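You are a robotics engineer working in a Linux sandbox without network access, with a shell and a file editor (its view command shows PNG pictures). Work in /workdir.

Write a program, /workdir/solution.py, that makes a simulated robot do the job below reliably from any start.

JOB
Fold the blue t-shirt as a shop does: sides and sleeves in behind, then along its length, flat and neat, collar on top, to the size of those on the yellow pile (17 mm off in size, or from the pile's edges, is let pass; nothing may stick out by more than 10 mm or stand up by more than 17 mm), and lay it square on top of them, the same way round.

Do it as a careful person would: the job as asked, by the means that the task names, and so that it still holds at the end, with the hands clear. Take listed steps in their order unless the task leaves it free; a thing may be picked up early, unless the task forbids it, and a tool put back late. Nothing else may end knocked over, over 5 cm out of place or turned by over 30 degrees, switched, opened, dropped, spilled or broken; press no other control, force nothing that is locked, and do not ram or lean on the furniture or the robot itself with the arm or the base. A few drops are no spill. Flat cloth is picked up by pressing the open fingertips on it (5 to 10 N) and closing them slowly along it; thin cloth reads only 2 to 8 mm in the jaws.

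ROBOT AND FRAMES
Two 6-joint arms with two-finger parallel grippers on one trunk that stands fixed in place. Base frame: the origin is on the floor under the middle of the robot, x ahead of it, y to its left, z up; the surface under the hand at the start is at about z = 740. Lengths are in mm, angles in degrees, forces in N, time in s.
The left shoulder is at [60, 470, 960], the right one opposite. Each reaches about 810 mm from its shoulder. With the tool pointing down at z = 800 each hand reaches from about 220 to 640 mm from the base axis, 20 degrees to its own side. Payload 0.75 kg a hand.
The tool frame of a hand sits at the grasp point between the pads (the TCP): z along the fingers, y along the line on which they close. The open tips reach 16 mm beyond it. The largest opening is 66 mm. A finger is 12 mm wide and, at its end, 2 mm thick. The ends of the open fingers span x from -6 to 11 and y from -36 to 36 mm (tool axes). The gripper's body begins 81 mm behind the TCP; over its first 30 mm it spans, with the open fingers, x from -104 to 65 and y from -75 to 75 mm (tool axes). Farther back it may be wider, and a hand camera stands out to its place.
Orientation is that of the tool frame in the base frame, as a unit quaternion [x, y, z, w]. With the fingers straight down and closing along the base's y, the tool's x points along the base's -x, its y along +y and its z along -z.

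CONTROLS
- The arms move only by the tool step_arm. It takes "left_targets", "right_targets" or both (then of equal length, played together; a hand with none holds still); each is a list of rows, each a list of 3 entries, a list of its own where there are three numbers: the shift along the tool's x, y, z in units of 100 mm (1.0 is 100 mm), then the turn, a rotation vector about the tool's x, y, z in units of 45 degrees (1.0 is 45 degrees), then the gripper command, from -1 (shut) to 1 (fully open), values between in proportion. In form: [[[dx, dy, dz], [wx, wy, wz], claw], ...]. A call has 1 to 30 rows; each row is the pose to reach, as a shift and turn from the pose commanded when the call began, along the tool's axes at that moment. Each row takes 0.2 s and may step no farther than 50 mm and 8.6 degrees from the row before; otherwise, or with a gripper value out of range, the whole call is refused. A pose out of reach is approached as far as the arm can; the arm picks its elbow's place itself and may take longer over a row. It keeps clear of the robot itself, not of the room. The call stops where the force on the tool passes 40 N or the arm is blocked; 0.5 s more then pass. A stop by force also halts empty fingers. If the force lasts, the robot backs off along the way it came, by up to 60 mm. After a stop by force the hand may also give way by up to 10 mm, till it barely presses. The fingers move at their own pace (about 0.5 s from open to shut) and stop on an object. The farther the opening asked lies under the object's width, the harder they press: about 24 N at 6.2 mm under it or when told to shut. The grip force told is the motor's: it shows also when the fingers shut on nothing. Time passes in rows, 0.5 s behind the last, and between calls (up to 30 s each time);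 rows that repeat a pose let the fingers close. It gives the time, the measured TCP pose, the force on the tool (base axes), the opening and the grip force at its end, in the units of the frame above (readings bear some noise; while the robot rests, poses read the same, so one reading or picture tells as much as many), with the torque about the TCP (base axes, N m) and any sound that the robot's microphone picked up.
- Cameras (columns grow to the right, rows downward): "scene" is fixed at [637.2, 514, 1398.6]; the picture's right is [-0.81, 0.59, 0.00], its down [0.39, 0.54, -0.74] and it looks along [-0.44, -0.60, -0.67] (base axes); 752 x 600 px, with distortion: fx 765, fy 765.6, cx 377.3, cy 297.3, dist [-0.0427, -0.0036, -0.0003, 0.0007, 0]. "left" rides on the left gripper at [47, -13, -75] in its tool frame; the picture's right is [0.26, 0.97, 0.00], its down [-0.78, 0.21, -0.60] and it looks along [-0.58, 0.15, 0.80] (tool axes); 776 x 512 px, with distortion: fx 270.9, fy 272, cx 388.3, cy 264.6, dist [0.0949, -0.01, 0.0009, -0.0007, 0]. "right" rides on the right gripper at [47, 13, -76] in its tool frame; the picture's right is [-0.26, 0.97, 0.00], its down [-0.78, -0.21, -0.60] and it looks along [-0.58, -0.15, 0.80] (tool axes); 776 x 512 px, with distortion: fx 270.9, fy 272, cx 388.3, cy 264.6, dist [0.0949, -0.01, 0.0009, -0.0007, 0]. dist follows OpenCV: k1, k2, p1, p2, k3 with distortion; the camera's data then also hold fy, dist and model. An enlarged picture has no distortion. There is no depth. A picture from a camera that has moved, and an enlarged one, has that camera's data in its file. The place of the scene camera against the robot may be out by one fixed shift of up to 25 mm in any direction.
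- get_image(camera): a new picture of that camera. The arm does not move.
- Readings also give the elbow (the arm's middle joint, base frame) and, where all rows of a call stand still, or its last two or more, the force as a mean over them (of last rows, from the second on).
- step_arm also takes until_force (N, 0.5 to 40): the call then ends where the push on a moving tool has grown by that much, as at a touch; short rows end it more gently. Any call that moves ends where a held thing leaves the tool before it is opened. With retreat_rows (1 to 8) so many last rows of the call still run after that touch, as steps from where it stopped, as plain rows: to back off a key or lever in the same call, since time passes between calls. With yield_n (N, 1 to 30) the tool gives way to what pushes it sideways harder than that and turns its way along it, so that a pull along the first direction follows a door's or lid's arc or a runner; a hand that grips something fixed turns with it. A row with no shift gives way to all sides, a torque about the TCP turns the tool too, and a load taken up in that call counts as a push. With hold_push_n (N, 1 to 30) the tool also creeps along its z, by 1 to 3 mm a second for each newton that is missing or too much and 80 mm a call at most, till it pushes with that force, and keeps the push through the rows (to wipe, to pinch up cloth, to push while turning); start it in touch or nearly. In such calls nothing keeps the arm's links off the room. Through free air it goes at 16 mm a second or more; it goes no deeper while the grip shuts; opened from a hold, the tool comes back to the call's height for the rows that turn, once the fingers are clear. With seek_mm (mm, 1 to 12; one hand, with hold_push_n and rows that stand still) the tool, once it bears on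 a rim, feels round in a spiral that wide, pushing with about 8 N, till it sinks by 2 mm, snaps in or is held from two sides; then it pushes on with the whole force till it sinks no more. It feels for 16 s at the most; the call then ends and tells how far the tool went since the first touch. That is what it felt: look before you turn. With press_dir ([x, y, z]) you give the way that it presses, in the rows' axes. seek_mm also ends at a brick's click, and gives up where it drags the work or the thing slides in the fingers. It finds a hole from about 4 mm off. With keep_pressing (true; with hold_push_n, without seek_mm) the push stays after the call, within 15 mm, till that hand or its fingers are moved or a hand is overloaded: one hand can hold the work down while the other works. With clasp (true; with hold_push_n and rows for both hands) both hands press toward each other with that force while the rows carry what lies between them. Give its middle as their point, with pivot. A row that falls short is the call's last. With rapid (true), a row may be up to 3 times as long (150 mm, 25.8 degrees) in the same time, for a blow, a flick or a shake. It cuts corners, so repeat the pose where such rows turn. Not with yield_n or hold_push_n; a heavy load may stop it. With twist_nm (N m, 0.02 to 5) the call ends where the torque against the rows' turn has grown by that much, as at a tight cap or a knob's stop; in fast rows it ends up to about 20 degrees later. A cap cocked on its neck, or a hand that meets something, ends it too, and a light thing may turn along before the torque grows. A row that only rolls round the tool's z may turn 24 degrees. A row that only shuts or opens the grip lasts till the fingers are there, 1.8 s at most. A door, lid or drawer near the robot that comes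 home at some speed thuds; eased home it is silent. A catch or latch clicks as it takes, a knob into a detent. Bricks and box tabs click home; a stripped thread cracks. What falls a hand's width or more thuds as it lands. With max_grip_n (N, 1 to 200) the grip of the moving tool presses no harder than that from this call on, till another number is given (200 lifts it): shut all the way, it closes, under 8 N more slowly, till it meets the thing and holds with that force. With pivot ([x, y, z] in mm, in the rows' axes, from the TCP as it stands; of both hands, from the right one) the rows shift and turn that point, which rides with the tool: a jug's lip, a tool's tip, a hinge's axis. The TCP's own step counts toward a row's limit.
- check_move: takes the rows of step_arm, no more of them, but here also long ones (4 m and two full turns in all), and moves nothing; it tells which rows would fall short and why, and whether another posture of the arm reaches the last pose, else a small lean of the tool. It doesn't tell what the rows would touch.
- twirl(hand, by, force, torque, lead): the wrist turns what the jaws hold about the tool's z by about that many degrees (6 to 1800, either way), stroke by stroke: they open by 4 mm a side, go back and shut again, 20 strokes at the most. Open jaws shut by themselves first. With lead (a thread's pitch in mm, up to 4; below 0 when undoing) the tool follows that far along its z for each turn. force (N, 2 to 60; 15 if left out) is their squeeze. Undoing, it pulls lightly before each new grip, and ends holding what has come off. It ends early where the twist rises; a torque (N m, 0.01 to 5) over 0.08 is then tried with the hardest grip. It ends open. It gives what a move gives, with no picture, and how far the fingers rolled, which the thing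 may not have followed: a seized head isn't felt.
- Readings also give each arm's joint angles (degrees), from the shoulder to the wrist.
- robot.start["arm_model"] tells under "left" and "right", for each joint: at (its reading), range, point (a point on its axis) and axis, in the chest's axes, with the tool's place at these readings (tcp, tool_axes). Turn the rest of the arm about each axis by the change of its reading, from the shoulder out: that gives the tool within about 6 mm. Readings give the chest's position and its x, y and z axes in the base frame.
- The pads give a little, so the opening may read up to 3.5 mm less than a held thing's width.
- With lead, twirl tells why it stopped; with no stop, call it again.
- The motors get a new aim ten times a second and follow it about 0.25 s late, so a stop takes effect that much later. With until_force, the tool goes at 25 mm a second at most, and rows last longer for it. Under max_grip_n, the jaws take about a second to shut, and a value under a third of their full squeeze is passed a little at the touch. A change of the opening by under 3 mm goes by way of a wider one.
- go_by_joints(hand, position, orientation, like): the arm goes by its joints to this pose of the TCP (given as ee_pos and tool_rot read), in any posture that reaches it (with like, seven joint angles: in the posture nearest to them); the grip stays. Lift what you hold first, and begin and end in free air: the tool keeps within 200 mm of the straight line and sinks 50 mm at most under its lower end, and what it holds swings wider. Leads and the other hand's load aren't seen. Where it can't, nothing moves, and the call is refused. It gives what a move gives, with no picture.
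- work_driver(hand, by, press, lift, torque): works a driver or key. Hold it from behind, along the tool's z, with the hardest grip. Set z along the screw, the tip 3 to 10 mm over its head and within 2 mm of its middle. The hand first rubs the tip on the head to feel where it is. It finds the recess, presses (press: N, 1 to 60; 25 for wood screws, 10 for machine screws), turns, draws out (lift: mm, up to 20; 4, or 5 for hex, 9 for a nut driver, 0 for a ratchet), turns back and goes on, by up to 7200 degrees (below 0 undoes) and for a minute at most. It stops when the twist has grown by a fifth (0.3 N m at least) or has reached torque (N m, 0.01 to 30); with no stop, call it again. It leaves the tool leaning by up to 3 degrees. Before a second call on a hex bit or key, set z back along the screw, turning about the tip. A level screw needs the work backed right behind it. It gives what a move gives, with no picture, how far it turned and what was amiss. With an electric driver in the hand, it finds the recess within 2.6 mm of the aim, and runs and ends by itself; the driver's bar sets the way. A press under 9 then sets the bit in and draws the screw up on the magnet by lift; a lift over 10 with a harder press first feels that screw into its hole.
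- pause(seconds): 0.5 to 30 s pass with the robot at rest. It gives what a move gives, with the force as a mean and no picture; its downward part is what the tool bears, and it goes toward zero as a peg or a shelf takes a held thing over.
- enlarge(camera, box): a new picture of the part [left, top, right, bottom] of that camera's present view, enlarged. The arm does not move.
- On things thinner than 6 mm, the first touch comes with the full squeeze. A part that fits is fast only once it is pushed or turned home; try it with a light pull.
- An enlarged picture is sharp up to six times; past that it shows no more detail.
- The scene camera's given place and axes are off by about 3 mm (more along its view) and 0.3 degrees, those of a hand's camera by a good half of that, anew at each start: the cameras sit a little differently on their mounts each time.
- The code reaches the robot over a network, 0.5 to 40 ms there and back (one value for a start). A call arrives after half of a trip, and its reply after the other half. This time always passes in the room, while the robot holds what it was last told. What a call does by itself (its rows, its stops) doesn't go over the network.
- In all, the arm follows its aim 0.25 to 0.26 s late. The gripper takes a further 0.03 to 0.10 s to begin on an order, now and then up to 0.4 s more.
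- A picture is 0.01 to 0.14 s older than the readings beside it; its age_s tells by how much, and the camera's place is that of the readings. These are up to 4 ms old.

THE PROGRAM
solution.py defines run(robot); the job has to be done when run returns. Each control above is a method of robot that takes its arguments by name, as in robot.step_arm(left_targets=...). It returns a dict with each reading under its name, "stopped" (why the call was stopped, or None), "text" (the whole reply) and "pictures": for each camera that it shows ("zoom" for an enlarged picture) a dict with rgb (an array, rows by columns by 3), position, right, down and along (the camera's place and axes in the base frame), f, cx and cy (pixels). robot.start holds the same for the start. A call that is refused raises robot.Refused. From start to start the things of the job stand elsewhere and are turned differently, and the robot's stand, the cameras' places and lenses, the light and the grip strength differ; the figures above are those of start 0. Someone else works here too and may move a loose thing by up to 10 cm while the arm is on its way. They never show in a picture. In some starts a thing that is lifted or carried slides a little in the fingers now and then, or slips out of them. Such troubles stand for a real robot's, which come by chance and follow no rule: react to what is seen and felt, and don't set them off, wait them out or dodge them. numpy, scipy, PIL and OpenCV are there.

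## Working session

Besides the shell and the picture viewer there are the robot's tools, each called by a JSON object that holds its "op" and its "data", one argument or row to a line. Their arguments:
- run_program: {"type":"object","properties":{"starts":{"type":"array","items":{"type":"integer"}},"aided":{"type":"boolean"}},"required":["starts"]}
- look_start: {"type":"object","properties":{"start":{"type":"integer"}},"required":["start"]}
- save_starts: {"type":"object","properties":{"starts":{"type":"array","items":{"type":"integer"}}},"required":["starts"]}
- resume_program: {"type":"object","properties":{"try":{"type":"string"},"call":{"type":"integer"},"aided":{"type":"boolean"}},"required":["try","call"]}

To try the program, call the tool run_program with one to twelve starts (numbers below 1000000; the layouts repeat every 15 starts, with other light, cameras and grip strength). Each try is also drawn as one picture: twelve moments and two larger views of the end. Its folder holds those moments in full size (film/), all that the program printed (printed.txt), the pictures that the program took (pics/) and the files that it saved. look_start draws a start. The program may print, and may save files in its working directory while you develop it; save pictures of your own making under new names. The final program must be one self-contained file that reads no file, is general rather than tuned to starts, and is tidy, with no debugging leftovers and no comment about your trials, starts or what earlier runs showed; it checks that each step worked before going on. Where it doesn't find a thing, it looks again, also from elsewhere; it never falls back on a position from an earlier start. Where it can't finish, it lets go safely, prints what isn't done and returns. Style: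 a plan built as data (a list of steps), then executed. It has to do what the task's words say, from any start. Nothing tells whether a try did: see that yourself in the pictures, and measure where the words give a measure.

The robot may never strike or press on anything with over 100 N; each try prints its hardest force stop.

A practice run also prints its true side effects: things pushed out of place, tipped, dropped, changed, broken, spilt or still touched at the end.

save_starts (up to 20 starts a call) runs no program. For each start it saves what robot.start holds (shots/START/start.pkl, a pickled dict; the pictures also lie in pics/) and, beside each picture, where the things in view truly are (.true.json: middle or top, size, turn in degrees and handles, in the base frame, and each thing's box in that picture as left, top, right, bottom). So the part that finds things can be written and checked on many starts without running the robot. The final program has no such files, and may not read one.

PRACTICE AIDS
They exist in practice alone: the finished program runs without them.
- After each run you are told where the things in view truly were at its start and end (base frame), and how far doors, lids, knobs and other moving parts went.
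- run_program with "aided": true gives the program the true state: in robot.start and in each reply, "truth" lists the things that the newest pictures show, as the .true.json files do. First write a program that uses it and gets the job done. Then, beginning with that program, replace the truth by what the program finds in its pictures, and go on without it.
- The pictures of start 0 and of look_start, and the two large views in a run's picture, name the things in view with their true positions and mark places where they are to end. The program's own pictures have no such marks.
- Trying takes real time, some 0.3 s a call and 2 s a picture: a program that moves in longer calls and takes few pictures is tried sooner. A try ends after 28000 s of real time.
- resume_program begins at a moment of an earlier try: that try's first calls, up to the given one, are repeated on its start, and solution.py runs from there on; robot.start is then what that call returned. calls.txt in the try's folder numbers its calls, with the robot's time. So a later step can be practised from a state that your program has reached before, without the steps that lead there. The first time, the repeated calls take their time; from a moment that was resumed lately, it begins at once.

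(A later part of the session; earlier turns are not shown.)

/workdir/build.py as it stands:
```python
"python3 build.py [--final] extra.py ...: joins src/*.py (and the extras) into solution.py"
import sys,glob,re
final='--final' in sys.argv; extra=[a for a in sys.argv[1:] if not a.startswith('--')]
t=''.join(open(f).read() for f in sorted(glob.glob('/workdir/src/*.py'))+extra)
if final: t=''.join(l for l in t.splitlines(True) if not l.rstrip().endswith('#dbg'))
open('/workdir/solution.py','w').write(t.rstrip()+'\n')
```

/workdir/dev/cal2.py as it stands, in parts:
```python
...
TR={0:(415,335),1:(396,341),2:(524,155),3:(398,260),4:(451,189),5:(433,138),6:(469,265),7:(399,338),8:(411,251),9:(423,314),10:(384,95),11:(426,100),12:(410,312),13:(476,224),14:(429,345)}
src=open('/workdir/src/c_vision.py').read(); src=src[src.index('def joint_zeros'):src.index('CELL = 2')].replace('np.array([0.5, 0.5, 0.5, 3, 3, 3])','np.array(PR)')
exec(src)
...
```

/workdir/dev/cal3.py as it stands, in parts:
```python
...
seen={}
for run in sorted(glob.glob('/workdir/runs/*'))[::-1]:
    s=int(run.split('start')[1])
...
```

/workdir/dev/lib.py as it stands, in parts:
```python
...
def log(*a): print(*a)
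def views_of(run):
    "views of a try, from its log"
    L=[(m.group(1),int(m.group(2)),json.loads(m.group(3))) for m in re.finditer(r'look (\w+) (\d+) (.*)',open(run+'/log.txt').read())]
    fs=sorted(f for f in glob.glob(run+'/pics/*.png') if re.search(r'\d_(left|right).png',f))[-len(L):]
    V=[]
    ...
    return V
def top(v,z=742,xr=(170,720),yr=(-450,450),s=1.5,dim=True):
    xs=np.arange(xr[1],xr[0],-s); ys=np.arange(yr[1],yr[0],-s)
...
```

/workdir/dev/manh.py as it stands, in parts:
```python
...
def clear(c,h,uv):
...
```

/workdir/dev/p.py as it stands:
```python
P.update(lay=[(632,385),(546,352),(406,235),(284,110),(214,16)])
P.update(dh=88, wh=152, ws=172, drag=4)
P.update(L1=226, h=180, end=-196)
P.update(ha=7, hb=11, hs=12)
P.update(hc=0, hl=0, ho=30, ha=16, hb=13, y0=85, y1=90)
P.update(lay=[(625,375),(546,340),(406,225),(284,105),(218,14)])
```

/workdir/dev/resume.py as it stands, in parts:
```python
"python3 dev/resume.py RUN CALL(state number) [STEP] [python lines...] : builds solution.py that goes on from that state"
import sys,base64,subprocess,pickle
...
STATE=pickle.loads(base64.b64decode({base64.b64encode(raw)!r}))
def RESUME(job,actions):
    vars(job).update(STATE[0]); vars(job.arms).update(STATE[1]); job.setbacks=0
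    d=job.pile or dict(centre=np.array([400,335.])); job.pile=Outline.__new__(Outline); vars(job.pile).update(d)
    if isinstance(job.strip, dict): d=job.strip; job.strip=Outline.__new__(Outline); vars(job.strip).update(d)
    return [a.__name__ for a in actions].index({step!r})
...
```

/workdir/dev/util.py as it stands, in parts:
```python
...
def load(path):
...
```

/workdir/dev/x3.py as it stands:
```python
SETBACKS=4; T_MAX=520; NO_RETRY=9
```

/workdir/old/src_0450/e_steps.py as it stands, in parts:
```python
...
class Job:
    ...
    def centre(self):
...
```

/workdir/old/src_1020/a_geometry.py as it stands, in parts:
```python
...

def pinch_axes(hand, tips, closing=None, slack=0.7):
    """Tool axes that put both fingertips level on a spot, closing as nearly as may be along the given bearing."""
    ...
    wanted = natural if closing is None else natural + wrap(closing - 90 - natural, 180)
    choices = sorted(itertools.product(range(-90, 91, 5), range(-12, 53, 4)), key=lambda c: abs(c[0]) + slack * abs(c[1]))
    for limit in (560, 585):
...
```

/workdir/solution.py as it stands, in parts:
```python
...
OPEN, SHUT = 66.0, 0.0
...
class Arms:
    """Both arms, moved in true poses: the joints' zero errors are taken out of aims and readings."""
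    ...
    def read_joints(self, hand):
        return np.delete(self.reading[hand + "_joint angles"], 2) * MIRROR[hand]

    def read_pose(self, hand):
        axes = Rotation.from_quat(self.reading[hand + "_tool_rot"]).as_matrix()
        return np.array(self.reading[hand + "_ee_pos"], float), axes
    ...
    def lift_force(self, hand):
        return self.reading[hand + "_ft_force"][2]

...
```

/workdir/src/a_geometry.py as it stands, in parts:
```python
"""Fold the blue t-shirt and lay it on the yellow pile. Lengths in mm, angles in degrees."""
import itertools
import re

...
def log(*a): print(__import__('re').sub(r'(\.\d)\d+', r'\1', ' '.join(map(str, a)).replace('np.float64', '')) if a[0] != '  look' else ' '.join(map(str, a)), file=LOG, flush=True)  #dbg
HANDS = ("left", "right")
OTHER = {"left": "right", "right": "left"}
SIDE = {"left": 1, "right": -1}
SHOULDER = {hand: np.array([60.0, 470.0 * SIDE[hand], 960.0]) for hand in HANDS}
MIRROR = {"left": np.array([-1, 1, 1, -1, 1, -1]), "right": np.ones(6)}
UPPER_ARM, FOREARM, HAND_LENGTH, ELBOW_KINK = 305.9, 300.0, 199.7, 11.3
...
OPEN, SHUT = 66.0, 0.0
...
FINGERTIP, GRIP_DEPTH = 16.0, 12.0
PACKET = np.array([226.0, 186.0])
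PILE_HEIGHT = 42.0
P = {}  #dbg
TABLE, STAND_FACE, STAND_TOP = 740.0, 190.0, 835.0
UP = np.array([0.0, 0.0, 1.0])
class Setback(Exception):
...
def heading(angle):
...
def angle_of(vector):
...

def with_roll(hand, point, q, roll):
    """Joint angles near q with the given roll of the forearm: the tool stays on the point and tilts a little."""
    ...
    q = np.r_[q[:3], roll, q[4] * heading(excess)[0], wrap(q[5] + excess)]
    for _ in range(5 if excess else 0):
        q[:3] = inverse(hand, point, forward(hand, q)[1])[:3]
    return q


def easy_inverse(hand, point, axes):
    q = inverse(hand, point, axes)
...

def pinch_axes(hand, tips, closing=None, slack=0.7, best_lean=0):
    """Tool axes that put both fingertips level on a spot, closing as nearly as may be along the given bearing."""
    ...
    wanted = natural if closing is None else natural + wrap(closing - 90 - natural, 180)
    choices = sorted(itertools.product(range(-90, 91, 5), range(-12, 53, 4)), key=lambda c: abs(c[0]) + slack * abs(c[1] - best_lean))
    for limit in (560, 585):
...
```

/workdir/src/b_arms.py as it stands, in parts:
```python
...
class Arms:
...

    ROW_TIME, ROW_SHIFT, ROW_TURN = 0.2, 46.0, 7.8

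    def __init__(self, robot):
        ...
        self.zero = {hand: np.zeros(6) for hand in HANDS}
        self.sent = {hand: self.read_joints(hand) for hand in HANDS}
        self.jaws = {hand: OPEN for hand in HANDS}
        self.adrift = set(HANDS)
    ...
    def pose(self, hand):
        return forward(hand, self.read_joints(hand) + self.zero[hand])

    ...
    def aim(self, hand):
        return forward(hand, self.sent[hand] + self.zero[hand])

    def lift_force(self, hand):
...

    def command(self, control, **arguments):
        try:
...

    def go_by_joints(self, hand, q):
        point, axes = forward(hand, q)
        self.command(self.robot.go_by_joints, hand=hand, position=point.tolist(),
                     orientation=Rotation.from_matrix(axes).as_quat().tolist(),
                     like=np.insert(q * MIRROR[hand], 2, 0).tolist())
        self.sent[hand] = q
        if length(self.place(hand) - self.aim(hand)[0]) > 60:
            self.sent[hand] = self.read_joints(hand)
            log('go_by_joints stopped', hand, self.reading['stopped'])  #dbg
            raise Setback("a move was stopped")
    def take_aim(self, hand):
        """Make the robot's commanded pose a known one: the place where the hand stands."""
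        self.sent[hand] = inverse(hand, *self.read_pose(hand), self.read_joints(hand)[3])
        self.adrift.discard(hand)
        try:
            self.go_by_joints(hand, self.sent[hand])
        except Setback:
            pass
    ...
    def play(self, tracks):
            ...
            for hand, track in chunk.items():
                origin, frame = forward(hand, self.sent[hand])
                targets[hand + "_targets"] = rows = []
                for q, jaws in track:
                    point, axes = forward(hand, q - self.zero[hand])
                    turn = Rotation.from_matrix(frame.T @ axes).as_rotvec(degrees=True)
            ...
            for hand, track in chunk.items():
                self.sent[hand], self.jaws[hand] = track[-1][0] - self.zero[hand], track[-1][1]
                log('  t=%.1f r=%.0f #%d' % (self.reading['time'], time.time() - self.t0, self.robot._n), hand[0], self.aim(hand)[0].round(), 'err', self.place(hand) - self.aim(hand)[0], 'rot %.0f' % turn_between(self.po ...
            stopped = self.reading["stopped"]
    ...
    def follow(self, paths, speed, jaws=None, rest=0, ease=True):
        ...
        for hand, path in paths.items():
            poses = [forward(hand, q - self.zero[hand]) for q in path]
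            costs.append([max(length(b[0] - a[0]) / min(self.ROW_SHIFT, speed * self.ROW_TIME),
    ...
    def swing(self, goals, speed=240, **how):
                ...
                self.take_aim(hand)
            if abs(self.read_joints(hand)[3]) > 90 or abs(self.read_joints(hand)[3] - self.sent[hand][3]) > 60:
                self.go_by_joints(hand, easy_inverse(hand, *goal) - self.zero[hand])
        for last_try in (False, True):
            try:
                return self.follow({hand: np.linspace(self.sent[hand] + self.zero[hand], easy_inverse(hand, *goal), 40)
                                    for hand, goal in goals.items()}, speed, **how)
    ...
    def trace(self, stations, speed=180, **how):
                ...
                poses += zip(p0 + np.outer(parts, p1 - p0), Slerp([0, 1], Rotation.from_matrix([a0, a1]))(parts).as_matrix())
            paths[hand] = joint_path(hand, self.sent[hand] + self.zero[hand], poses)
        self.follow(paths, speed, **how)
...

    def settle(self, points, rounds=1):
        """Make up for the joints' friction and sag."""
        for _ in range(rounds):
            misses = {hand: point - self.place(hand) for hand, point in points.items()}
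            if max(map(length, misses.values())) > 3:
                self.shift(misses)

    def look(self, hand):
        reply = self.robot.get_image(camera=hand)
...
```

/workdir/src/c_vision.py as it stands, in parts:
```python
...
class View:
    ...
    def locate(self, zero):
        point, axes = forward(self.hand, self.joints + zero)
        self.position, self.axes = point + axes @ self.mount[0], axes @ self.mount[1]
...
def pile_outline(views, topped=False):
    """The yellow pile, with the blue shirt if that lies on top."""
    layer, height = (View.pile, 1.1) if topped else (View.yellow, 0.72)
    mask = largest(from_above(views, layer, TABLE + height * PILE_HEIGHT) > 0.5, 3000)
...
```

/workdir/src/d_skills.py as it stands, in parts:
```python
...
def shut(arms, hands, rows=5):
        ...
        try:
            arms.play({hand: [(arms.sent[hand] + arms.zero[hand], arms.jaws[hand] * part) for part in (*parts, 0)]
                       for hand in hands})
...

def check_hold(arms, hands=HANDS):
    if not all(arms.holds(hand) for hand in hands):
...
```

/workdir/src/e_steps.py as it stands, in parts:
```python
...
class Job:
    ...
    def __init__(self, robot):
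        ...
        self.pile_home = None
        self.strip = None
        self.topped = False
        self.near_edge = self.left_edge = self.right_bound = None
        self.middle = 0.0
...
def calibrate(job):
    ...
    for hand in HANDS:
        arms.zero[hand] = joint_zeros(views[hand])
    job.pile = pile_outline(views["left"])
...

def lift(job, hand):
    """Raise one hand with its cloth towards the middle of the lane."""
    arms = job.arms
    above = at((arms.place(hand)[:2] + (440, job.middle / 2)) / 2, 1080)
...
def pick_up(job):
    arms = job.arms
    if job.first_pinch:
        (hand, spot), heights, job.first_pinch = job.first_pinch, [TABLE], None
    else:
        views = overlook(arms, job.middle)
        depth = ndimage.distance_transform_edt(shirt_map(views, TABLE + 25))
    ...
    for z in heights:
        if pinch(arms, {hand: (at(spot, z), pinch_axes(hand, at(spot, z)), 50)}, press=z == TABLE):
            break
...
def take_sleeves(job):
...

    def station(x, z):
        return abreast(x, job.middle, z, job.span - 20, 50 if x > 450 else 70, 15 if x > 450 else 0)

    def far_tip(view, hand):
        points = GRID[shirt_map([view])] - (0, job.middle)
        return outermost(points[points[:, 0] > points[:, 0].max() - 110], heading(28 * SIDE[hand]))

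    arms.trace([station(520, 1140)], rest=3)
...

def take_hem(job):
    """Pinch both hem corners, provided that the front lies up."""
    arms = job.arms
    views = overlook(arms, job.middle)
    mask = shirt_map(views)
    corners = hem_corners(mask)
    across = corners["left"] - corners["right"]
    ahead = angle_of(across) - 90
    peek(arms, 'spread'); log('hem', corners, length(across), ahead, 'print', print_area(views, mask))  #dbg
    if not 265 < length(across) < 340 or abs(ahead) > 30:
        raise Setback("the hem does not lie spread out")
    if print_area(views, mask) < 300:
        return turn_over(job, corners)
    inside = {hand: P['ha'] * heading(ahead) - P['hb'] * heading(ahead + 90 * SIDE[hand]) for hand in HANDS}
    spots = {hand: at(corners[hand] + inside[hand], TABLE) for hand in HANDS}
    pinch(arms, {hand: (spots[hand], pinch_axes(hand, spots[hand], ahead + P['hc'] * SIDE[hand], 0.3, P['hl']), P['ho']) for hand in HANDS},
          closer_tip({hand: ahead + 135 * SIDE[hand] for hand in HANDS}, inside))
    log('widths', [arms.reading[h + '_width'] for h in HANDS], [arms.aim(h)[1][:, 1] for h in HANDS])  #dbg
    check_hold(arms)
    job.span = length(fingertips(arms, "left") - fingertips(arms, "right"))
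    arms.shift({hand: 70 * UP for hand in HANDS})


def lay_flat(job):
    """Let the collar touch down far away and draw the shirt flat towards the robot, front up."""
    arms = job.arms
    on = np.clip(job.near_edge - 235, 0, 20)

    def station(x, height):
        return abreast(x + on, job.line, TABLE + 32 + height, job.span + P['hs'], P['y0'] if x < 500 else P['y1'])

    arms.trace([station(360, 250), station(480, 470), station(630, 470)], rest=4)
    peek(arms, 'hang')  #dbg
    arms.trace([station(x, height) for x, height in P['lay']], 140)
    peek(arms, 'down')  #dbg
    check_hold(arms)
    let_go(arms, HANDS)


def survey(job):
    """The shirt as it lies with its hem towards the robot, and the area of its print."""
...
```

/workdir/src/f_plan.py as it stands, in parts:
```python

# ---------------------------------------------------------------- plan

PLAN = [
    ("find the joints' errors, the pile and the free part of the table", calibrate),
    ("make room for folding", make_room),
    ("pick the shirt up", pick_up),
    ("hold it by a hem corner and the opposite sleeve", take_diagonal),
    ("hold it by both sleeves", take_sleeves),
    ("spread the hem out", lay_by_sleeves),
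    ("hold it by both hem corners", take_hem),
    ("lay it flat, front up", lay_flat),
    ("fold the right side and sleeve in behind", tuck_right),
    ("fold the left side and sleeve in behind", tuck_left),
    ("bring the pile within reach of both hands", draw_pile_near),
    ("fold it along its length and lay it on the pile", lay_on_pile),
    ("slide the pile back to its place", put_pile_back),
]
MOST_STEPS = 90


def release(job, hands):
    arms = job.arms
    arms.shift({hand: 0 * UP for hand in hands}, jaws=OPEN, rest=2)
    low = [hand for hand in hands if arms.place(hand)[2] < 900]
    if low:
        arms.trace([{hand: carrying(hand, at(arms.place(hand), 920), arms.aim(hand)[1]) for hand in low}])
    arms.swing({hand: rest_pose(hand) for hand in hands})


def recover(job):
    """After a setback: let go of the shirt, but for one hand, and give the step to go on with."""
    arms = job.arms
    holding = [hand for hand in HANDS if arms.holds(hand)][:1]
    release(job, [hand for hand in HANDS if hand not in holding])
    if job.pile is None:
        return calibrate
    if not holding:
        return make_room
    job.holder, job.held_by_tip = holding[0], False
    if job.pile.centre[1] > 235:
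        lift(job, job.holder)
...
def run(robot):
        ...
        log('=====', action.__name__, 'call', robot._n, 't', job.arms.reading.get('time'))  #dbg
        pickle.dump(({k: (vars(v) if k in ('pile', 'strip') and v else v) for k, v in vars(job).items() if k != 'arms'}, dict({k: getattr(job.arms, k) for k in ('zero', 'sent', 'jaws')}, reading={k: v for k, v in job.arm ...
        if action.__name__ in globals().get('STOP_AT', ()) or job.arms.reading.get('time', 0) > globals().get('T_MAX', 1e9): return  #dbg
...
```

```bash
cd /workdir; python3 - <<'E'
import sys; sys.path.insert(0,'dev'); from ed import sub
sub('a_geometry.py',
("def easy_inverse(","""def offset_joints(hand, q, offsets):
    \"\"\"Joint angles that turn the tool as the offsets would, but leave its point where it is.\"\"\"
    point, roll = forward(hand, q)[0], q[3] + offsets[3]
    return with_roll(hand, point, inverse(hand, point, forward(hand, q + offsets)[1], roll), roll)


def true_pose(hand, q, zero):
    \"\"\"The joints' zero errors turn the tool; its point is where the robot reads it.\"\"\"
    return forward(hand, q)[0], forward(hand, q + zero)[1]


def easy_inverse("""),
("TABLE, STAND_FACE, STAND_TOP = 740.0, 190.0, 835.0","TABLE, STAND_FACE, STAND_TOP = 740.0, 190.0, 827.0"))
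sub('b_arms.py',
("""        self.sent = {hand: self.read_joints(hand) for hand in HANDS}
""","""        self.sent = {hand: self.read_pose(hand) for hand in HANDS}
        self.planned = {hand: self.read_joints(hand) for hand in HANDS}
"""),
("return forward(hand, self.read_joints(hand) + self.zero[hand])","return true_pose(hand, self.read_joints(hand), self.zero[hand])"),
("""        return forward(hand, self.sent[hand] + self.zero[hand])
""","""        return forward(hand, self.planned[hand])

    def to_send(self, hand, q):
        \"\"\"The pose that the robot must be told for these true joint angles.\"\"\"
        return forward(hand, q)[0], forward(hand, offset_joints(hand, q, -self.zero[hand]))[1]
"""),
("""    def go_by_joints(self, hand, q):
        point, axes = forward(hand, q)
        self.command(self.robot.go_by_joints, hand=hand, position=point.tolist(),
                     orientation=Rotation.from_matrix(axes).as_quat().tolist(),
                     like=np.insert(q * MIRROR[hand], 2, 0).tolist())
        self.sent[hand] = q
        if length(self.place(hand) - self.aim(hand)[0]) > 60:
            self.sent[hand] = self.read_joints(hand)
""","""    def send_by_joints(self, hand, pose, like):
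        self.command(self.robot.go_by_joints, hand=hand, position=pose[0].tolist(),
                     orientation=Rotation.from_matrix(pose[1]).as_quat().tolist(),
                     like=np.insert(like * MIRROR[hand], 2, 0).tolist())

    def go_by_joints(self, hand, goal):
        q = easy_inverse(hand, *goal)
        self.send_by_joints(hand, self.to_send(hand, q), q - self.zero[hand])
        self.sent[hand], self.planned[hand] = self.to_send(hand, q), q
        if length(self.place(hand) - goal[0]) > 60:
            self.take_aim(hand)
"""),
("""        self.sent[hand] = inverse(hand, *self.read_pose(hand), self.read_joints(hand)[3])
        self.adrift.discard(hand)
        try:
            self.go_by_joints(hand, self.sent[hand])
""","""        self.sent[hand] = self.read_pose(hand)
        q = inverse(hand, *self.sent[hand], self.read_joints(hand)[3])
        self.planned[hand] = offset_joints(hand, q, self.zero[hand])
        self.adrift.discard(hand)
        try:
            self.send_by_joints(hand, self.sent[hand], q)
"""),
("origin, frame = forward(hand, self.sent[hand])","origin, frame = self.sent[hand]"),
("point, axes = forward(hand, q - self.zero[hand])","point, axes = self.to_send(hand, q)"),
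("""                self.sent[hand], self.jaws[hand] = track[-1][0] - self.zero[hand], track[-1][1]
""","""                self.planned[hand], self.jaws[hand] = track[-1]
                self.sent[hand] = self.to_send(hand, self.planned[hand])
"""),
("poses = [forward(hand, q - self.zero[hand]) for q in path]","poses = [forward(hand, q) for q in path]"),
("self.sent[hand][3]) > 60:\n                self.go_by_joints(hand, easy_inverse(hand, *goal) - self.zero[hand])","self.planned[hand][3]) > 60:\n                self.go_by_joints(hand, goal)"),
("np.linspace(self.sent[hand] + self.zero[hand], easy","np.linspace(self.planned[hand], easy"),
("self.go_by_joints(hand, easy_inverse(hand, *goal) - self.zero[hand])","self.go_by_joints(hand, goal)"),
("joint_path(hand, self.sent[hand] + self.zero[hand], poses)","joint_path(hand, self.planned[hand], poses)"),
("ROW_TIME, ROW_SHIFT, ROW_TURN = 0.2, 46.0, 7.8","ROW_TIME, ROW_SHIFT, ROW_TURN = 0.2, 46.0, 7.5"),
("""    def settle(self, points, rounds=1):
        \"\"\"Make up for the joints' friction and sag.\"\"\"
        for _ in range(rounds):
            misses = {hand: point - self.place(hand) for hand, point in points.items()}
            if max(map(length, misses.values())) > 3:
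                self.shift(misses)

""",""),
("""    def command(self, control""","""    def set_zero(self, hand, zero):
        self.planned[hand] = offset_joints(hand, self.planned[hand], zero - self.zero[hand])
        self.zero[hand] = zero

    def command(self, control"""))
sub('c_vision.py',("point, axes = forward(self.hand, self.joints + zero)","point, axes = true_pose(self.hand, self.joints, zero)"),
("(View.yellow, 0.72)","(View.yellow, 0.5)"))
sub('d_skills.py',("arms.sent[hand] + arms.zero[hand]","arms.planned[hand]"))
sub('e_steps.py',("arms.zero[hand] = joint_zeros(views[hand])","arms.set_zero(hand, joint_zeros(views[hand]))"))
sub('f_plan.py',("('zero', 'sent', 'jaws')","('zero', 'sent', 'planned', 'jaws')"))
s=open('dev/resume.py').read()
s=s.replace("job.setbacks=0\n","job.setbacks=0\n    if 'planned' not in STATE[1]: A=job.arms; A.planned={{h:offset_joints(h,A.sent[h],A.zero[h]) for h in HANDS}}; A.sent={{h:forward(h,A.sent[h]) for h in HANDS}}\n")
open('dev/resume.py','w').write(s)
E
python3 build.py dev/p.py; cat > dev/t1.py <<'E'
import os; os.chdir('/tmp')
exec(open('/workdir/solution.py').read())
rng=np.random.default_rng(0); worst=[]
def poses(h):
    yield rest_pose(h); yield level_pose(h,mirrored(h,420,20,1390),86); yield level_pose(h,mirrored(h,400,290,1020),70)
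    yield level_pose(h,mirrored(h,420,20,900)); p=mirrored(h,430,260,930); yield p,tool(bearing(h,p)-38*SIDE[h],78)
    yield level_pose(h,mirrored(h,310,160,880)); yield abreast(630,0,1240,290,90)[h]; yield abreast(220,0,790,290,85)[h]
    s=mirrored(h,620,-60,870); yield carrying(h,s,tool(0,30),582); yield carrying(h,mirrored(h,500,-260,920),sideways(h,0,70,32),590)
for z in ([-1.2,0,0,6.4,.2,2.1],[1.4,-.3,-.3,-5.8,.2,-3.1],[.6,0,0,-3.5,3,7]):
  z=np.array(z); h='left'; P_=list(poses(h)); mx=0; er=0;pe=0
  for a,b in itertools.permutations(P_,2):
    path=np.linspace(easy_inverse(h,*a),easy_inverse(h,*b),30); prev=None
    for q in path:
        m=offset_joints(h,q,-z); A=forward(h,m)[1]; T=forward(h,q)
        real=inverse(h,T[0],A,m[3]); er=max(er,turn_between(forward(h,real+z)[1],T[1])); pe=max(pe,abs(real[3]-m[3]))
        if prev is not None: mx=max(mx,turn_between(A,prev[0])-turn_between(T[1],prev[1]))
        prev=A,T[1]
  print(z,'extra turn',round(mx,2),'orient err',round(er,2),'roll diff',round(pe,1))
E
time python3 dev/t1.py
```

```text
Traceback (most recent call last):
  File "/workdir/dev/t1.py", line 10, in <module>
    z=np.array(z); h='left'; P_=list(poses(h)); mx=0; er=0;pe=0
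                                ~~~~^^^^^^^^^^
  File "/workdir/dev/t1.py", line 8, in poses
    s=mirrored(h,620,-60,870); yield carrying(h,s,tool(0,30),582); yield carrying(h,mirrored(h,500,-260,920),sideways(h,0,70,32),590)
                                                                         ~~~~~~~~^^^^^^^^^^^^^^^^^^^^^^^^^^^^^^^^^^^^^^^^^^^^^^^^^^^^
  File "<string>", line 737, in carrying
  File "<string>", line 188, in leaned
Setback: the left hand does not reach [ 499. -257.  925.]

real	0m0.328s
user	0m0.458s
sys	0m0.059s
```

```bash
cd /workdir; sed -i 's/mirrored(h,500,-260,920)/mirrored(h,470,-140,920)/' dev/t1.py; time python3 dev/t1.py
```

```text
[-1.2  0.   0.   6.4  0.2  2.1] extra turn 1.58 orient err 7.42 roll diff 38.7
[ 1.4 -0.3 -0.3 -5.8  0.2 -3.1] extra turn 1.5 orient err 7.23 roll diff 89.0
[ 0.6  0.   0.  -3.5  3.   7. ] extra turn 0.88 orient err 4.45 roll diff 21.5
real	0m6.826s
user	0m6.982s
sys	0m0.028s
```

```bash
cd /workdir; python3 - <<'E'
import sys; sys.path.insert(0,'dev'); from ed import sub
sub('a_geometry.py',
("""def with_roll(hand, point, q, roll):""","""def on_point(hand, point, q):
    \"\"\"Joint angles that keep the wrist as in q and bring the tool to a point close by.\"\"\"
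    for _ in range(3):
        tip, elbow = forward(hand, q)[0], SHOULDER[hand] + UPPER_ARM * links(q)[1][:, 0]
        levers = np.radians(np.cross(joint_axes(q)[:3], tip - [SHOULDER[hand], SHOULDER[hand], elbow]))
        q = q + np.r_[np.linalg.solve(levers @ levers.T + 0.5 * np.eye(3), levers @ (point - tip)), 0, 0, 0]
    return q


def with_roll(hand, point, q, roll):"""),
("""    for _ in range(5 if excess else 0):
        q[:3] = inverse(hand, point, forward(hand, q)[1])[:3]
    return q
""","""    return on_point(hand, point, q) if abs(excess) > 0.01 else q
"""),
("""    point, roll = forward(hand, q)[0], q[3] + offsets[3]
    return with_roll(hand, point, inverse(hand, point, forward(hand, q + offsets)[1], roll), roll)
""","""    return on_point(hand, forward(hand, q)[0], q + offsets)
"""),
("turn the tool as the offsets would,","turn the tool about as the offsets would,"))
sub('b_arms.py',("return forward(hand, q)[0], forward(hand, offset_joints(hand, q, -self.zero[hand]))[1]","return forward(hand, offset_joints(hand, q, -self.zero[hand]))"))
E
python3 build.py dev/p.py; sed -i 's/real=inverse(h,T\[0\],A,m\[3\])/real=m/; s/pe=max(pe,abs(real\[3\]-m\[3\]))/pe=max(pe,length(forward(h,m)[0]-T[0]))/; s/roll diff/pos err/' dev/t1.py; time python3 dev/t1.py
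```

```text
[-1.2  0.   0.   6.4  0.2  2.1] extra turn 0.3 orient err 4.29 pos err 0.0
[ 1.4 -0.3 -0.3 -5.8  0.2 -3.1] extra turn 0.34 orient err 4.24 pos err 0.0
[ 0.6  0.   0.  -3.5  3.   7. ] extra turn 0.22 orient err 2.72 pos err 0.0
real	0m6.132s
user	0m6.182s
sys	0m0.067s
```

```bash
cd /workdir; python3 - <<'E'
import sys,re; sys.path.insert(0,'dev'); from ed import sub
s=open('src/e_steps.py').read()
head=s[:s.index('def take_hem')]
tail='''def take_hem(job):
    """Pinch both hem corners, provided that the front lies up."""
    arms = job.arms
    views = overlook(arms, job.middle)
    mask = shirt_map(views)
    corners = hem_corners(mask)
    across = corners["left"] - corners["right"]
    ahead = angle_of(across) - 90
    peek(arms, 'spread'); log('hem', corners, length(across), ahead, 'print', print_area(views, mask))  #dbg
    if not 265 < length(across) < 340 or abs(ahead) > 30:
        raise Setback("the hem does not lie spread out")
    if print_area(views, mask) < 200:
        return turn_over(job, corners)
    inside = {hand: 16 * heading(ahead) - 13 * heading(ahead + 90 * SIDE[hand]) for hand in HANDS}
    refine = closer_tip({hand: ahead + 135 * SIDE[hand] for hand in HANDS}, inside)
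    spots = {hand: at(corners[hand] + inside[hand], TABLE) for hand in HANDS}
    if not pinch(arms, {hand: (spots[hand], pinch_axes(hand, spots[hand], ahead, 0.3), 30) for hand in HANDS}, refine):
        let_go(arms, HANDS)
        return take_hem
    log('widths', [arms.reading[h + '_width'] for h in HANDS])  #dbg
    job.span = length(fingertips(arms, "left") - fingertips(arms, "right"))
    arms.shift({hand: 70 * UP for hand in HANDS})


def lay_flat(job):
    """Let the collar touch down far away and draw the shirt flat towards the robot, front up."""
    arms = job.arms
    on = np.clip(job.near_edge - 235, 0, 20)

    def station(x, z):
        return abreast(x + on, job.line, z, job.span + P['hs'], 85)

    arms.trace([station(360, 1020), station(480, 1240), station(630, 1230)], rest=4)
    peek(arms, 'hang')  #dbg
    arms.trace([station(x, z) for x, z in P['lay']], 140)
    check_hold(arms)
    let_go(arms, HANDS)


def survey(job):
    """Look at the shirt as it lies with its hem towards the robot; gives the area of its print."""
    views = overlook(job.arms, job.line)
    mask = shirt_map(views)
    job.shirt = Outline(mask, 0)
    shirt = job.shirt; peek(job.arms, 'flat'); S = [a for a in range(30, 390, 50) if a + 25 < shirt.size[0]]; log('flat', shirt.near, shirt.size, 'collar', shirt.collar(shirt.middle(40, 80)), print_area(views, mask), 'left', [round(shirt.edge('left', a, a + 20)) for a in S], 'right', [round(shirt.edge('right', a, a + 20)) for a in S])  #dbg
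    return print_area(views, mask)


def check_flat(job):
    printed, shirt = survey(job), job.shirt
    if printed < 600 or shirt.size[0] < 418 or not 285 < shirt.width(40, 80) < 345:
        return take_hem


def turn_under(arms, grips, outward, drag):
    """Lift the cloth by a line so that the flap outside it hangs, and lay it down again with the flap beneath.

    grips: {hand: (spot on the line, tool axes, depth of the flap there, room to move inward)}.
    """
    pinch_both(arms, {hand: (spot, axes, 34) for hand, (spot, axes, _, _) in grips.items()})
    taut = {hand: 3 * heading(angle_of(grips[hand][0] - grips[OTHER[hand]][0])) for hand in HANDS}

    def station(inward, height, shift=np.zeros(3)):
        return {hand: carrying(hand, spot + shift + at(taut[hand] - inward * min(depth + 8, room) * heading(outward),
                                                       height * (depth + 20)), axes, 582)
                for hand, (spot, axes, depth, room) in grips.items()}

    arms.trace([station(0.1, 0.4), station(0.5, 0.83), station(1, 1)], 120, rest=2)
    peek(arms, 'up')  #dbg
    arms.trace([station(0.9, 0.83), station(0.45, 0.57), station(0.16, 0.34)], 100)
    arms.trace([arms.trued(station(0, 0, at(drag, 14)))], 70)
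    let_go(arms, HANDS)


def tuck_side(job, hand, hem, shoulder):
    """Turn one side under along the line between two places across the shirt, at its hem and at its shoulder."""
    shirt, near = job.shirt, OTHER[hand]
    far_spot = at(shirt.point(shirt.ends(shoulder)[1] - 16, shoulder), TABLE)
    near_spot = at(shirt.point(max(shirt.ends(hem)[0] + 24, job.near_edge + 12 - shirt.near), hem), TABLE)
    ahead = angle_of(far_spot - near_spot)
    forward_reach, side_reach = np.abs(far_spot - SHOULDER[hand])[:2]
    grips = {hand: (far_spot, pinch_axes(hand, far_spot, ahead + 90, 0.4), 130,
                    np.sqrt(768 ** 2 - forward_reach ** 2) - side_reach),
             near: (near_spot, leaned(near, near_spot + 10 * UP, tool(ahead, -12), 0, 590), 88, np.inf)}
    log('tuck', far_spot, near_spot)  #dbg
    turn_under(job.arms, grips, 90 * SIDE[hand], (np.clip(job.near_edge + 22 - near_spot[0], 0, 15), 4 * SIDE[hand]))
    job.arms.swing({hand: rest_pose(hand)})
    job.arms.swing({near: rest_pose(near)})


def tuck_right(job):
    shirt = job.shirt
    middle = shirt.edge("left", 40, 80) - max(shirt.width(40, 80), 305) / 2
    tuck_side(job, "right", middle - P['wh'] / 2 + 8, shirt.collar(middle) - P['ws'] / 2 + 8)


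def check_right(job):
    survey(job)
    shirt = job.shirt
    if shirt.size[0] < 410 or shirt.width(40, 80) < 195:
        raise Setback("the shirt has got out of shape")
    rows = shirt.edges(40, 360)
    line = np.interp(rows[:, 0], (40, 360), rows[[0, -1], 2])
    if shirt.width(40, 80) > 270 or (line - rows[:, 2]).max() > 30:
        return tuck_right


def tuck_left(job):
    shirt = job.shirt
    tuck_side(job, "left", shirt.edge("right", 30, 70) + P['wh'] - 8, shirt.edge("right", 340, 380) + P['ws'] - 8)


def check_strip(job):
    survey(job)
    strip = job.shirt
    if strip.size[0] < 410 or strip.width(40, 80) < 125:
        raise Setback("the shirt has got out of shape")
    rows = strip.edges(20, strip.size[0] - 30)
    if (rows[:, 1] - rows[:, 2]).max() > P['wmax']:
        return tuck_left


def find_pile(job):
    """Measure the pile; where the shirt hides a part of it, its last known place holds."""
    pile = pile_outline(view_pile(job.arms, job.pile.centre), job.topped)
    log('pile', pile.centre, pile.ahead, pile.size); peek(job.arms, 'pile')  #dbg
    if job.topped or np.abs(pile.size - PACKET).max() < 22:
        job.pile = pile
    return job.pile


def move_pile(job, axis, goal, slack):
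    """Slide the pile along x (0) or y (1) to a goal."""
    for _ in range(3):
        shift = (goal - job.pile.centre[axis]) * np.eye(2)[axis]
        if length(shift) < slack:
            return
        push_pile(job.arms, job.pile.centre, shift)
        job.pile.centre = job.pile.centre + shift
        find_pile(job)


def draw_pile_near(job):
    """Slide the pile up to the strip, so near to the robot that the right hand reaches past its far edge."""
    strip = job.shirt
    job.arms.swing({"right": rest_pose("right")})
    pile = find_pile(job)
    beside = strip.points[strip.points[:, 0] < 520, 1].max() + PACKET[1] / 2 + 14
    beside = beside if pile.centre[1] > beside + 15 else pile.centre[1]
    wrist_reach = np.sqrt(778 ** 2 - (beside - 55 - SHOULDER["right"][1]) ** 2)
    move_pile(job, 0, min(pile.centre[0], np.clip(SHOULDER["right"][0] + wrist_reach - PACKET[0] / 2 - 32, 352, 400)), 12)
    move_pile(job, 1, beside, 15)


def lay_on_pile(job):
    """Raise the strip where the fold is to be, take it behind the pile and draw it over the far edge."""
    arms, pile, strip = job.arms, job.pile, job.shirt
    strip.straighten((40, 80), (300, 360))
    along = strip.size[0] - P['L1']
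    line, half = strip.middle(along - 20, along + 20), strip.width(along - 20, along + 20) / 2 - 30
    pinch_both(arms, {hand: (at(strip.point(along, line + SIDE[hand] * half), TABLE),
                             sideways(hand, strip.ahead, 80, lean), 64) for hand, lean in (("left", 24), ("right", 32))})
    log('half', half, strip.ahead)  #dbg

    def station(middle, ahead, height):
        spots = {hand: at(middle + SIDE[hand] * (half + 2) * heading(ahead + 90), TABLE + height) for hand in HANDS}
        yaws = {hand: max(70, SIDE[hand] * (ahead - bearing(hand, spots[hand]))) for hand in HANDS}
        return {hand: carrying(hand, spots[hand], sideways(hand, ahead, yaws[hand], 32), 590) for hand in HANDS}

    def over(beyond, height):
        return arms.trued(station(far_edge + beyond * pile.axes[0], pile.ahead, height))

    start, far_edge = strip.point(along, line), pile.centre + PACKET[0] / 2 * pile.axes[0]
    on = max(110, far_edge[0] + 62 - start[0])
    arms.trace([station(start + part * on * strip.axes[0], strip.ahead, height)
                for part, height in ((0.2, 60), (0.6, 125), (1, 180))], 100)
    peek(arms, 'hung')  #dbg
    check_hold(arms)
    halfway = np.array([far_edge[0] + 55, (start[1] + far_edge[1]) / 2])
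    arms.trace([arms.trued(station(halfway, pile.ahead, 180)), over(28, 180)], 100)
    peek(arms, 'behind')  #dbg
    check_hold(arms)
    arms.trace([over(-20, 170), over(-60, 155), over(-120, 122), over(-160, 95)], 100)
    arms.trace([over(-185, 72), over(P['end'], 62)], 70)
    peek(arms, 'laid'); log('widths', [arms.reading[h + '_width'] for h in HANDS])  #dbg
    let_go(arms, HANDS, 50)
    job.topped = True
    arms.swing({hand: rest_pose(hand) for hand in HANDS})
    arms.swing({'right': (np.array([pile.centre[0] + 10, pile.centre[1] - 255, 865]), tool(75, 60))}); arms.look('right'); arms.swing({'right': rest_pose('right')})  #dbg


def check_packet(job):
    """Compare the folded shirt's edges with the pile's."""
    pile = job.pile
    packet = Outline(shirt_map(view_pile(job.arms, pile.centre), TABLE + PILE_HEIGHT + 12), pile.ahead)
    local = packet.local - pile.axes @ pile.centre
    beyond = np.r_[np.percentile(local, 99.9, axis=0), -np.percentile(local, 0.1, axis=0)] - np.tile(PACKET / 2, 2)
    log('done', packet.centre - pile.centre, packet.size, 'far,left,near,right', beyond, 'widths', [round(packet.width(a, a + 10)) for a in range(15, int(packet.size[0]) - 15, 40)]); peek(job.arms, 'done')  #dbg
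    job.neat = beyond.max() <= 10 and beyond.min() >= -17 and np.abs(packet.size - PACKET).max() <= 17
    if not job.neat and job.arms.reading["time"] < P['redo']:
        raise Setback("the folded shirt does not match the pile")


def put_pile_back(job):
    for axis, slack in ((1, 16), (0, 24)):
        move_pile(job, axis, job.pile_home[axis], slack)
    if length(job.pile.centre - job.pile_home) > 40:
        raise Setback("the pile does not slide back to its place")
'''
open('src/e_steps.py','w').write(head+tail)
sub('e_steps.py',
("""        self.strip = None
        self.topped = False
""","""        self.shirt = None
        self.topped = False
        self.neat = False
"""),
("""    if job.first_pinch:
        (hand, spot), heights, job.first_pinch = job.first_pinch, [TABLE], None
    else:
""","""    by_tip = job.first_pinch is not None
    if by_tip:
        (hand, spot), heights, job.first_pinch = job.first_pinch, [TABLE], None
    elif job.topped:
        hand, spot, heights = "left", job.pile.centre, [TABLE + PILE_HEIGHT + 8]
    else:
"""),
("press=z == TABLE):","press=z == heights[-1]):"),
("""    lift(job, hand)
    job.holder, job.held_by_tip = hand, len(heights) == 1
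""","""    lift(job, hand)
    job.holder, job.held_by_tip, job.topped, job.neat = hand, by_tip, False, False
"""),
("""    def station(x, z):
        return abreast(x, job.middle, z, 400, 50 if x > 450 else 70, 15 if x > 450 else 0)

    arms.trace([station(360, 1100), station(240, 1195)], rest=4)
    peek(arms, 'sleeves')  #dbg
    arms.trace([station(350, 1110), station(490, 985), station(585, 895)], 160)
""","""    def station(x, z, spacing=400):
        return abreast(x, job.middle, z, spacing, 50 if x > 440 else 70, 15 if x > 440 else 0)

    arms.trace([station(360, 1120), station(240, 1150)], rest=4)
    peek(arms, 'sleeves')  #dbg
    check_hold(arms)
    arms.trace([station(335, 1075), station(455, 985), station(555, 905, 380)], 160)
"""))
sub('d_skills.py',("""def check_hold(""","""def pinch_both(arms, grips):
    if not pinch(arms, grips):
        let_go(arms, HANDS)
        raise Setback("the fingers did not get the cloth")
    log('widths', [arms.reading[h + '_width'] for h in HANDS])  #dbg


def check_hold("""))
sub('a_geometry.py',("slack=0.7, best_lean=0):","slack=0.7):"),("abs(c[1] - best_lean)","abs(c[1])"),("PACKET = np.array([226.0, 186.0])","PACKET = np.array([226.0, 186.0])"))
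open('src/f_plan.py','w').write('''
# ---------------------------------------------------------------- plan

# What is to be done, the step that does it, and the step to go back to if it fails with empty hands.
PLAN = [
    ("find the joints' errors, the pile and the free part of the table", calibrate, calibrate),
    ("make room for folding", make_room, make_room),
    ("pick the shirt up", pick_up, make_room),
    ("hold it by a hem corner and the opposite sleeve", take_diagonal, make_room),
    ("hold it by both sleeves", take_sleeves, make_room),
    ("spread the hem out", lay_by_sleeves, make_room),
    ("hold it by both hem corners", take_hem, make_room),
    ("lay it flat, front up", lay_flat, make_room),
    ("check that it lies flat", check_flat, make_room),
    ("fold the right side and sleeve in behind", tuck_right, check_flat),
    ("check the right side", check_right, make_room),
    ("fold the left side and sleeve in behind", tuck_left, check_right),
    ("check the width", check_strip, make_room),
    ("bring the pile within reach of both hands", draw_pile_near, check_strip),
    ("fold it along its length and lay it on the pile", lay_on_pile, check_strip),
    ("check that it lies square on the pile", check_packet, make_room),
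    ("slide the pile back to its place", put_pile_back, put_pile_back),
]
ACTIONS = [action for _, action, _ in PLAN]
MOST_TRIES, MOST_STEPS, MOST_SECONDS = 3, 150, 1800


def release(arms, hands):
    """Open the hands and take them to rest."""
    for hand in hands:
        arms.shift({hand: 0 * UP}, jaws=OPEN, rest=2)
        if arms.place(hand)[2] < 900:
            arms.trace([{hand: carrying(hand, at(arms.place(hand), 920), arms.aim(hand)[1])}])
    for hand in sorted(hands, key=lambda hand: -arms.place(hand)[0]):
        arms.swing({hand: rest_pose(hand)})


def recover(job, fallback):
    """After a setback: let go of the shirt, but for one hand, and give the step to go on with."""
    arms = job.arms
    holding = [hand for hand in HANDS if arms.holds(hand)][:1]
    release(arms, [hand for hand in HANDS if hand not in holding])
    if not holding:
        return fallback
    job.holder, job.held_by_tip = holding[0], False
    if job.pile.centre[1] > 235:
        lift(job, job.holder)
        return take_diagonal
    put_down(job)
    return make_room


def attempt(job, action):
    """Run one step and give the next, or None after the last."""
    index = ACTIONS.index(action)
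    description, _, fallback = PLAN[index]
    try:
        return action(job) or (ACTIONS + [None])[index + 1]
    except Setback as setback:
        print(f"Could not {description}: {setback}.")
        log('SETBACK', setback); peek(job.arms, 'setback')  #dbg
        job.setbacks = getattr(job, 'setbacks', 0) + 1  #dbg
        if job.setbacks > globals().get('SETBACKS', 0): raise SystemExit  #dbg
    for _ in range(MOST_TRIES):
        try:
            return recover(job, fallback)
        except Setback as setback:
            print(f"Could not get clear: {setback}.")
            log('SETBACK in recover', setback)  #dbg
    return fallback


def give_up(job):
    """Lay down what is held, restore the pile's place and park the hands."""
    holding = [hand for hand in HANDS if job.arms.holds(hand)]
    steps = [lambda: release(job.arms, holding[1:]), lambda: put_down(job)] if holding else []
    steps += [lambda: release(job.arms, HANDS)] + [lambda: put_pile_back(job)] * (job.pile_home is not None)
    job.holder = holding[0] if holding else None
    for step in steps:
        try:
            step()
        except Setback as setback:
            print(f"Could not tidy up: {setback}.")


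def run(robot):
    job, action, tries = Job(robot), calibrate, collections.Counter()
    if 'RESUME' in globals(): action = ACTIONS[RESUME(job, ACTIONS)]  #dbg
    for _ in range(MOST_STEPS):
        if action in (pick_up, take_diagonal):
            tries.clear()
        tries[action] += 1
        if tries[action] > MOST_TRIES:
            if action in (calibrate, make_room, put_pile_back):
                break
            action = make_room
        log('=====', action.__name__, 'call', robot._n, 't', job.arms.reading.get('time'))  #dbg
        pickle.dump(({k: (vars(v) if k in ('pile', 'shirt') and v else v) for k, v in vars(job).items() if k != 'arms'}, dict({k: getattr(job.arms, k) for k in ('zero', 'sent', 'planned', 'jaws')}, reading={k: v for k, v in job.arms.reading.items() if k != 'pictures'}), action.__name__), open('state_%d.pkl' % robot._n, 'wb'))  #dbg
        if action.__name__ in globals().get('STOP_AT', ()) or job.arms.reading.get('time', 0) > globals().get('T_MAX', {}).get(action.__name__, 1e9): return  #dbg
        action = attempt(job, action)
        if action is None or (action is pick_up and job.arms.reading["time"] > MOST_SECONDS):
            break
    log('===== end call', robot._n, 't', job.arms.reading.get('time'))  #dbg
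    if action is not None:
        give_up(job)
        print("Not done: " + "; ".join(description for description, _, _ in PLAN[ACTIONS.index(action):]) + ".")
    elif job.neat:
        print("The shirt lies folded on the pile.")
    else:
        print("Not done: the folded shirt lies on the pile, but does not match its edges.")
_run0 = run  #dbg
def run(robot):  #dbg
    try: _run0(robot)  #dbg
    except SystemExit: pass  #dbg
''')
sub('a_geometry.py',("import itertools\n","import collections\nimport itertools\n"))
s=open('dev/resume.py').read().replace("if isinstance(job.strip, dict): d=job.strip; job.strip=Outline.__new__(Outline); vars(job.strip).update(d)","if isinstance(job.shirt, dict): d=job.shirt; job.shirt=Outline.__new__(Outline); vars(job.shirt).update(d)")
open('dev/resume.py','w').write(s)
open('dev/p.py','w').write('''P.update(lay=[(625,1147),(546,1112),(406,997),(284,877),(224,786)])
P.update(wh=154, ws=172, wmax=215, hs=10)
P.update(L1=225, end=-196, redo=0)
''')
open('dev/x3.py','w').write("SETBACKS = 4\nT_MAX = dict(pick_up=250, take_diagonal=280, take_hem=400, tuck_right=440, tuck_left=470)\n")
E
python3 build.py dev/p.py dev/x3.py; python3 dev/names.py
```

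```text
undefined {'RESUME'} unused {'SETBACKS', 'T_MAX', '_'}
```

```bash
cd /workdir; cat > dev/mock.py <<'E'
"dry run of solution.py: ideal arms, canned pictures"
import sys,os,glob,re,json,pickle; sys.path.insert(0,'/workdir/dev')
from util import load
os.makedirs('/tmp/mock',exist_ok=True); os.chdir('/tmp/mock')
exec(open('/workdir/solution.py').read())
src=open('/workdir/dev/lib.py').read(); exec(src[src.index('def views_of'):src.index('def top(')])
def sets(run):
    run='/workdir/runs/'+run; V=views_of(run); k=0; o={}
    for l in open(run+'/log.txt'):
        if l.startswith('  look'): k+=1
        w=l.split()[0]
        if w in('hem','flat','pile','done'): o.setdefault(w,[]).append(V[k-(2 if w in('pile','done') else 4):k])
    return o,V
A,_=sets('104_start42'); B,_=sets('103_start42'); C,V0=sets('101_start42')
class R:
    class Refused(Exception): pass
    def __init__(s):
        s.start=pickle.load(open('/workdir/shots/0/start.pkl','rb')); s.r={k:v for k,v in s.start.items() if k!='pictures'}; s._n=0; s.r['stopped']=None; s.r['text']=''
        s.pose={h:(np.array(s.r[h+'_ee_pos']),Rotation.from_quat(s.r[h+'_tool_rot']).as_matrix()) for h in HANDS}
    def put(s,h,p,a):
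        s.pose[h]=p,a; q=inverse(h,p,a); s.r=dict(s.r); s.r[h+'_ee_pos']=p; s.r[h+'_tool_rot']=Rotation.from_matrix(a).as_quat(); s.r[h+'_joint angles']=np.insert(q*MIRROR[h],2,0); s.r[h+'_ft_force']=[0,0,10]
        if length(forward(h,q)[0]-p)>3: print('  UNREACHABLE',h,p)
    def go_by_joints(s,hand,position,orientation,like): s._n+=1; s.put(hand,np.array(position),Rotation.from_quat(orientation).as_matrix()); return s.r
    def step_arm(s,**k):
        s._n+=1
        for name,rows in k.items():
            h=name[:-8]; p0,a0=s.pose[h]; last=p0,a0
            for d,w,c in rows:
                p,a=p0+a0@np.array(d)*100,a0@Rotation.from_rotvec(np.array(w)*45,degrees=True).as_matrix()
                if length(p-last[0])>50 or turn_between(a,last[1])>8.6: print('  ROW TOO LONG',h,length(p-last[0]),turn_between(a,last[1]))
                last=p,a; s.put(h,p,a)
            s.r[h+'_width']=max(5,(c+1)*33)
        s.r['time']+=.5+.2*len(rows); return s.r
    def get_image(s,camera): return {}
cal=list(V0[:10]); ov=[C['hem'][0],A['hem'][0],A['flat'][0],B['flat'][1],B['flat'][2]]; 
_ov=overlook; _vp=view_pile
Arms.look=lambda self,h: next((cal.pop(i) for i,v in enumerate(cal) if v.hand==h),A['hem'][0][0])
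Arms.look_from_afar=lambda self: A['hem'][0][0]
def overlook(arms,lane): _ov(arms,lane); return ov.pop(0) if len(ov)>1 else ov[0]
def view_pile(arms,near):
    _vp(arms,near); f=sys._getframe(1).f_code.co_name
    return B['done'][0] if f=='check_packet' else min(B['pile'],key=lambda vs:length(pile_outline(vs).centre-near))
def grab_lowest(a,h,d): a.swing({OTHER[h]:level_pose(OTHER[h],at((420,0),900))},jaws=SHUT); return 500
T_MAX={}
if 'P' in globals(): P['wmax']=260
r=R(); run(r); print(r.r['time'],r._n)
if os.path.exists('log.txt'): os.system("grep -v '^  \\|^peek' log.txt | cut -c1-200")
E
time python3 dev/mock.py 2>&1 | tail -70
```

```text
===== calibrate call 0 t 0.0
zero {'left': array([-0.8, -0. , -0. ,  6.5,  0.2,  2.4]), 'right': array([-0.1,  0.2,  0.2,  0.6,  1.6,  0.5])} bound -222.0 206.0 476.0 [405.6 309.2]
===== make_room call 7 t 12.9
SETBACK the yellow pile is not in sight
===== make_room call 13 t 25.1
SETBACK the yellow pile is not in sight
===== make_room call 19 t 31.3
SETBACK the yellow pile is not in sight
===== end call 25 t 37.5
Could not make room for folding: the yellow pile is not in sight.
Could not make room for folding: the yellow pile is not in sight.
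Could not make room for folding: the yellow pile is not in sight.
Not done: make room for folding; pick the shirt up; hold it by a hem corner and the opposite sleeve; hold it by both sleeves; spread the hem out; hold it by both hem corners; lay it flat, front up; check that it lies flat; fold the right side and sleeve in behind; check the right side; fold the left side and sleeve in behind; check the width; bring the pile within reach of both hands; fold it along its length and lay it on the pile; check that it lies square on the pile; slide the pile back to its place.
41.100000000000016 29
real	0m4.955s
user	0m4.631s
sys	0m0.611s
```

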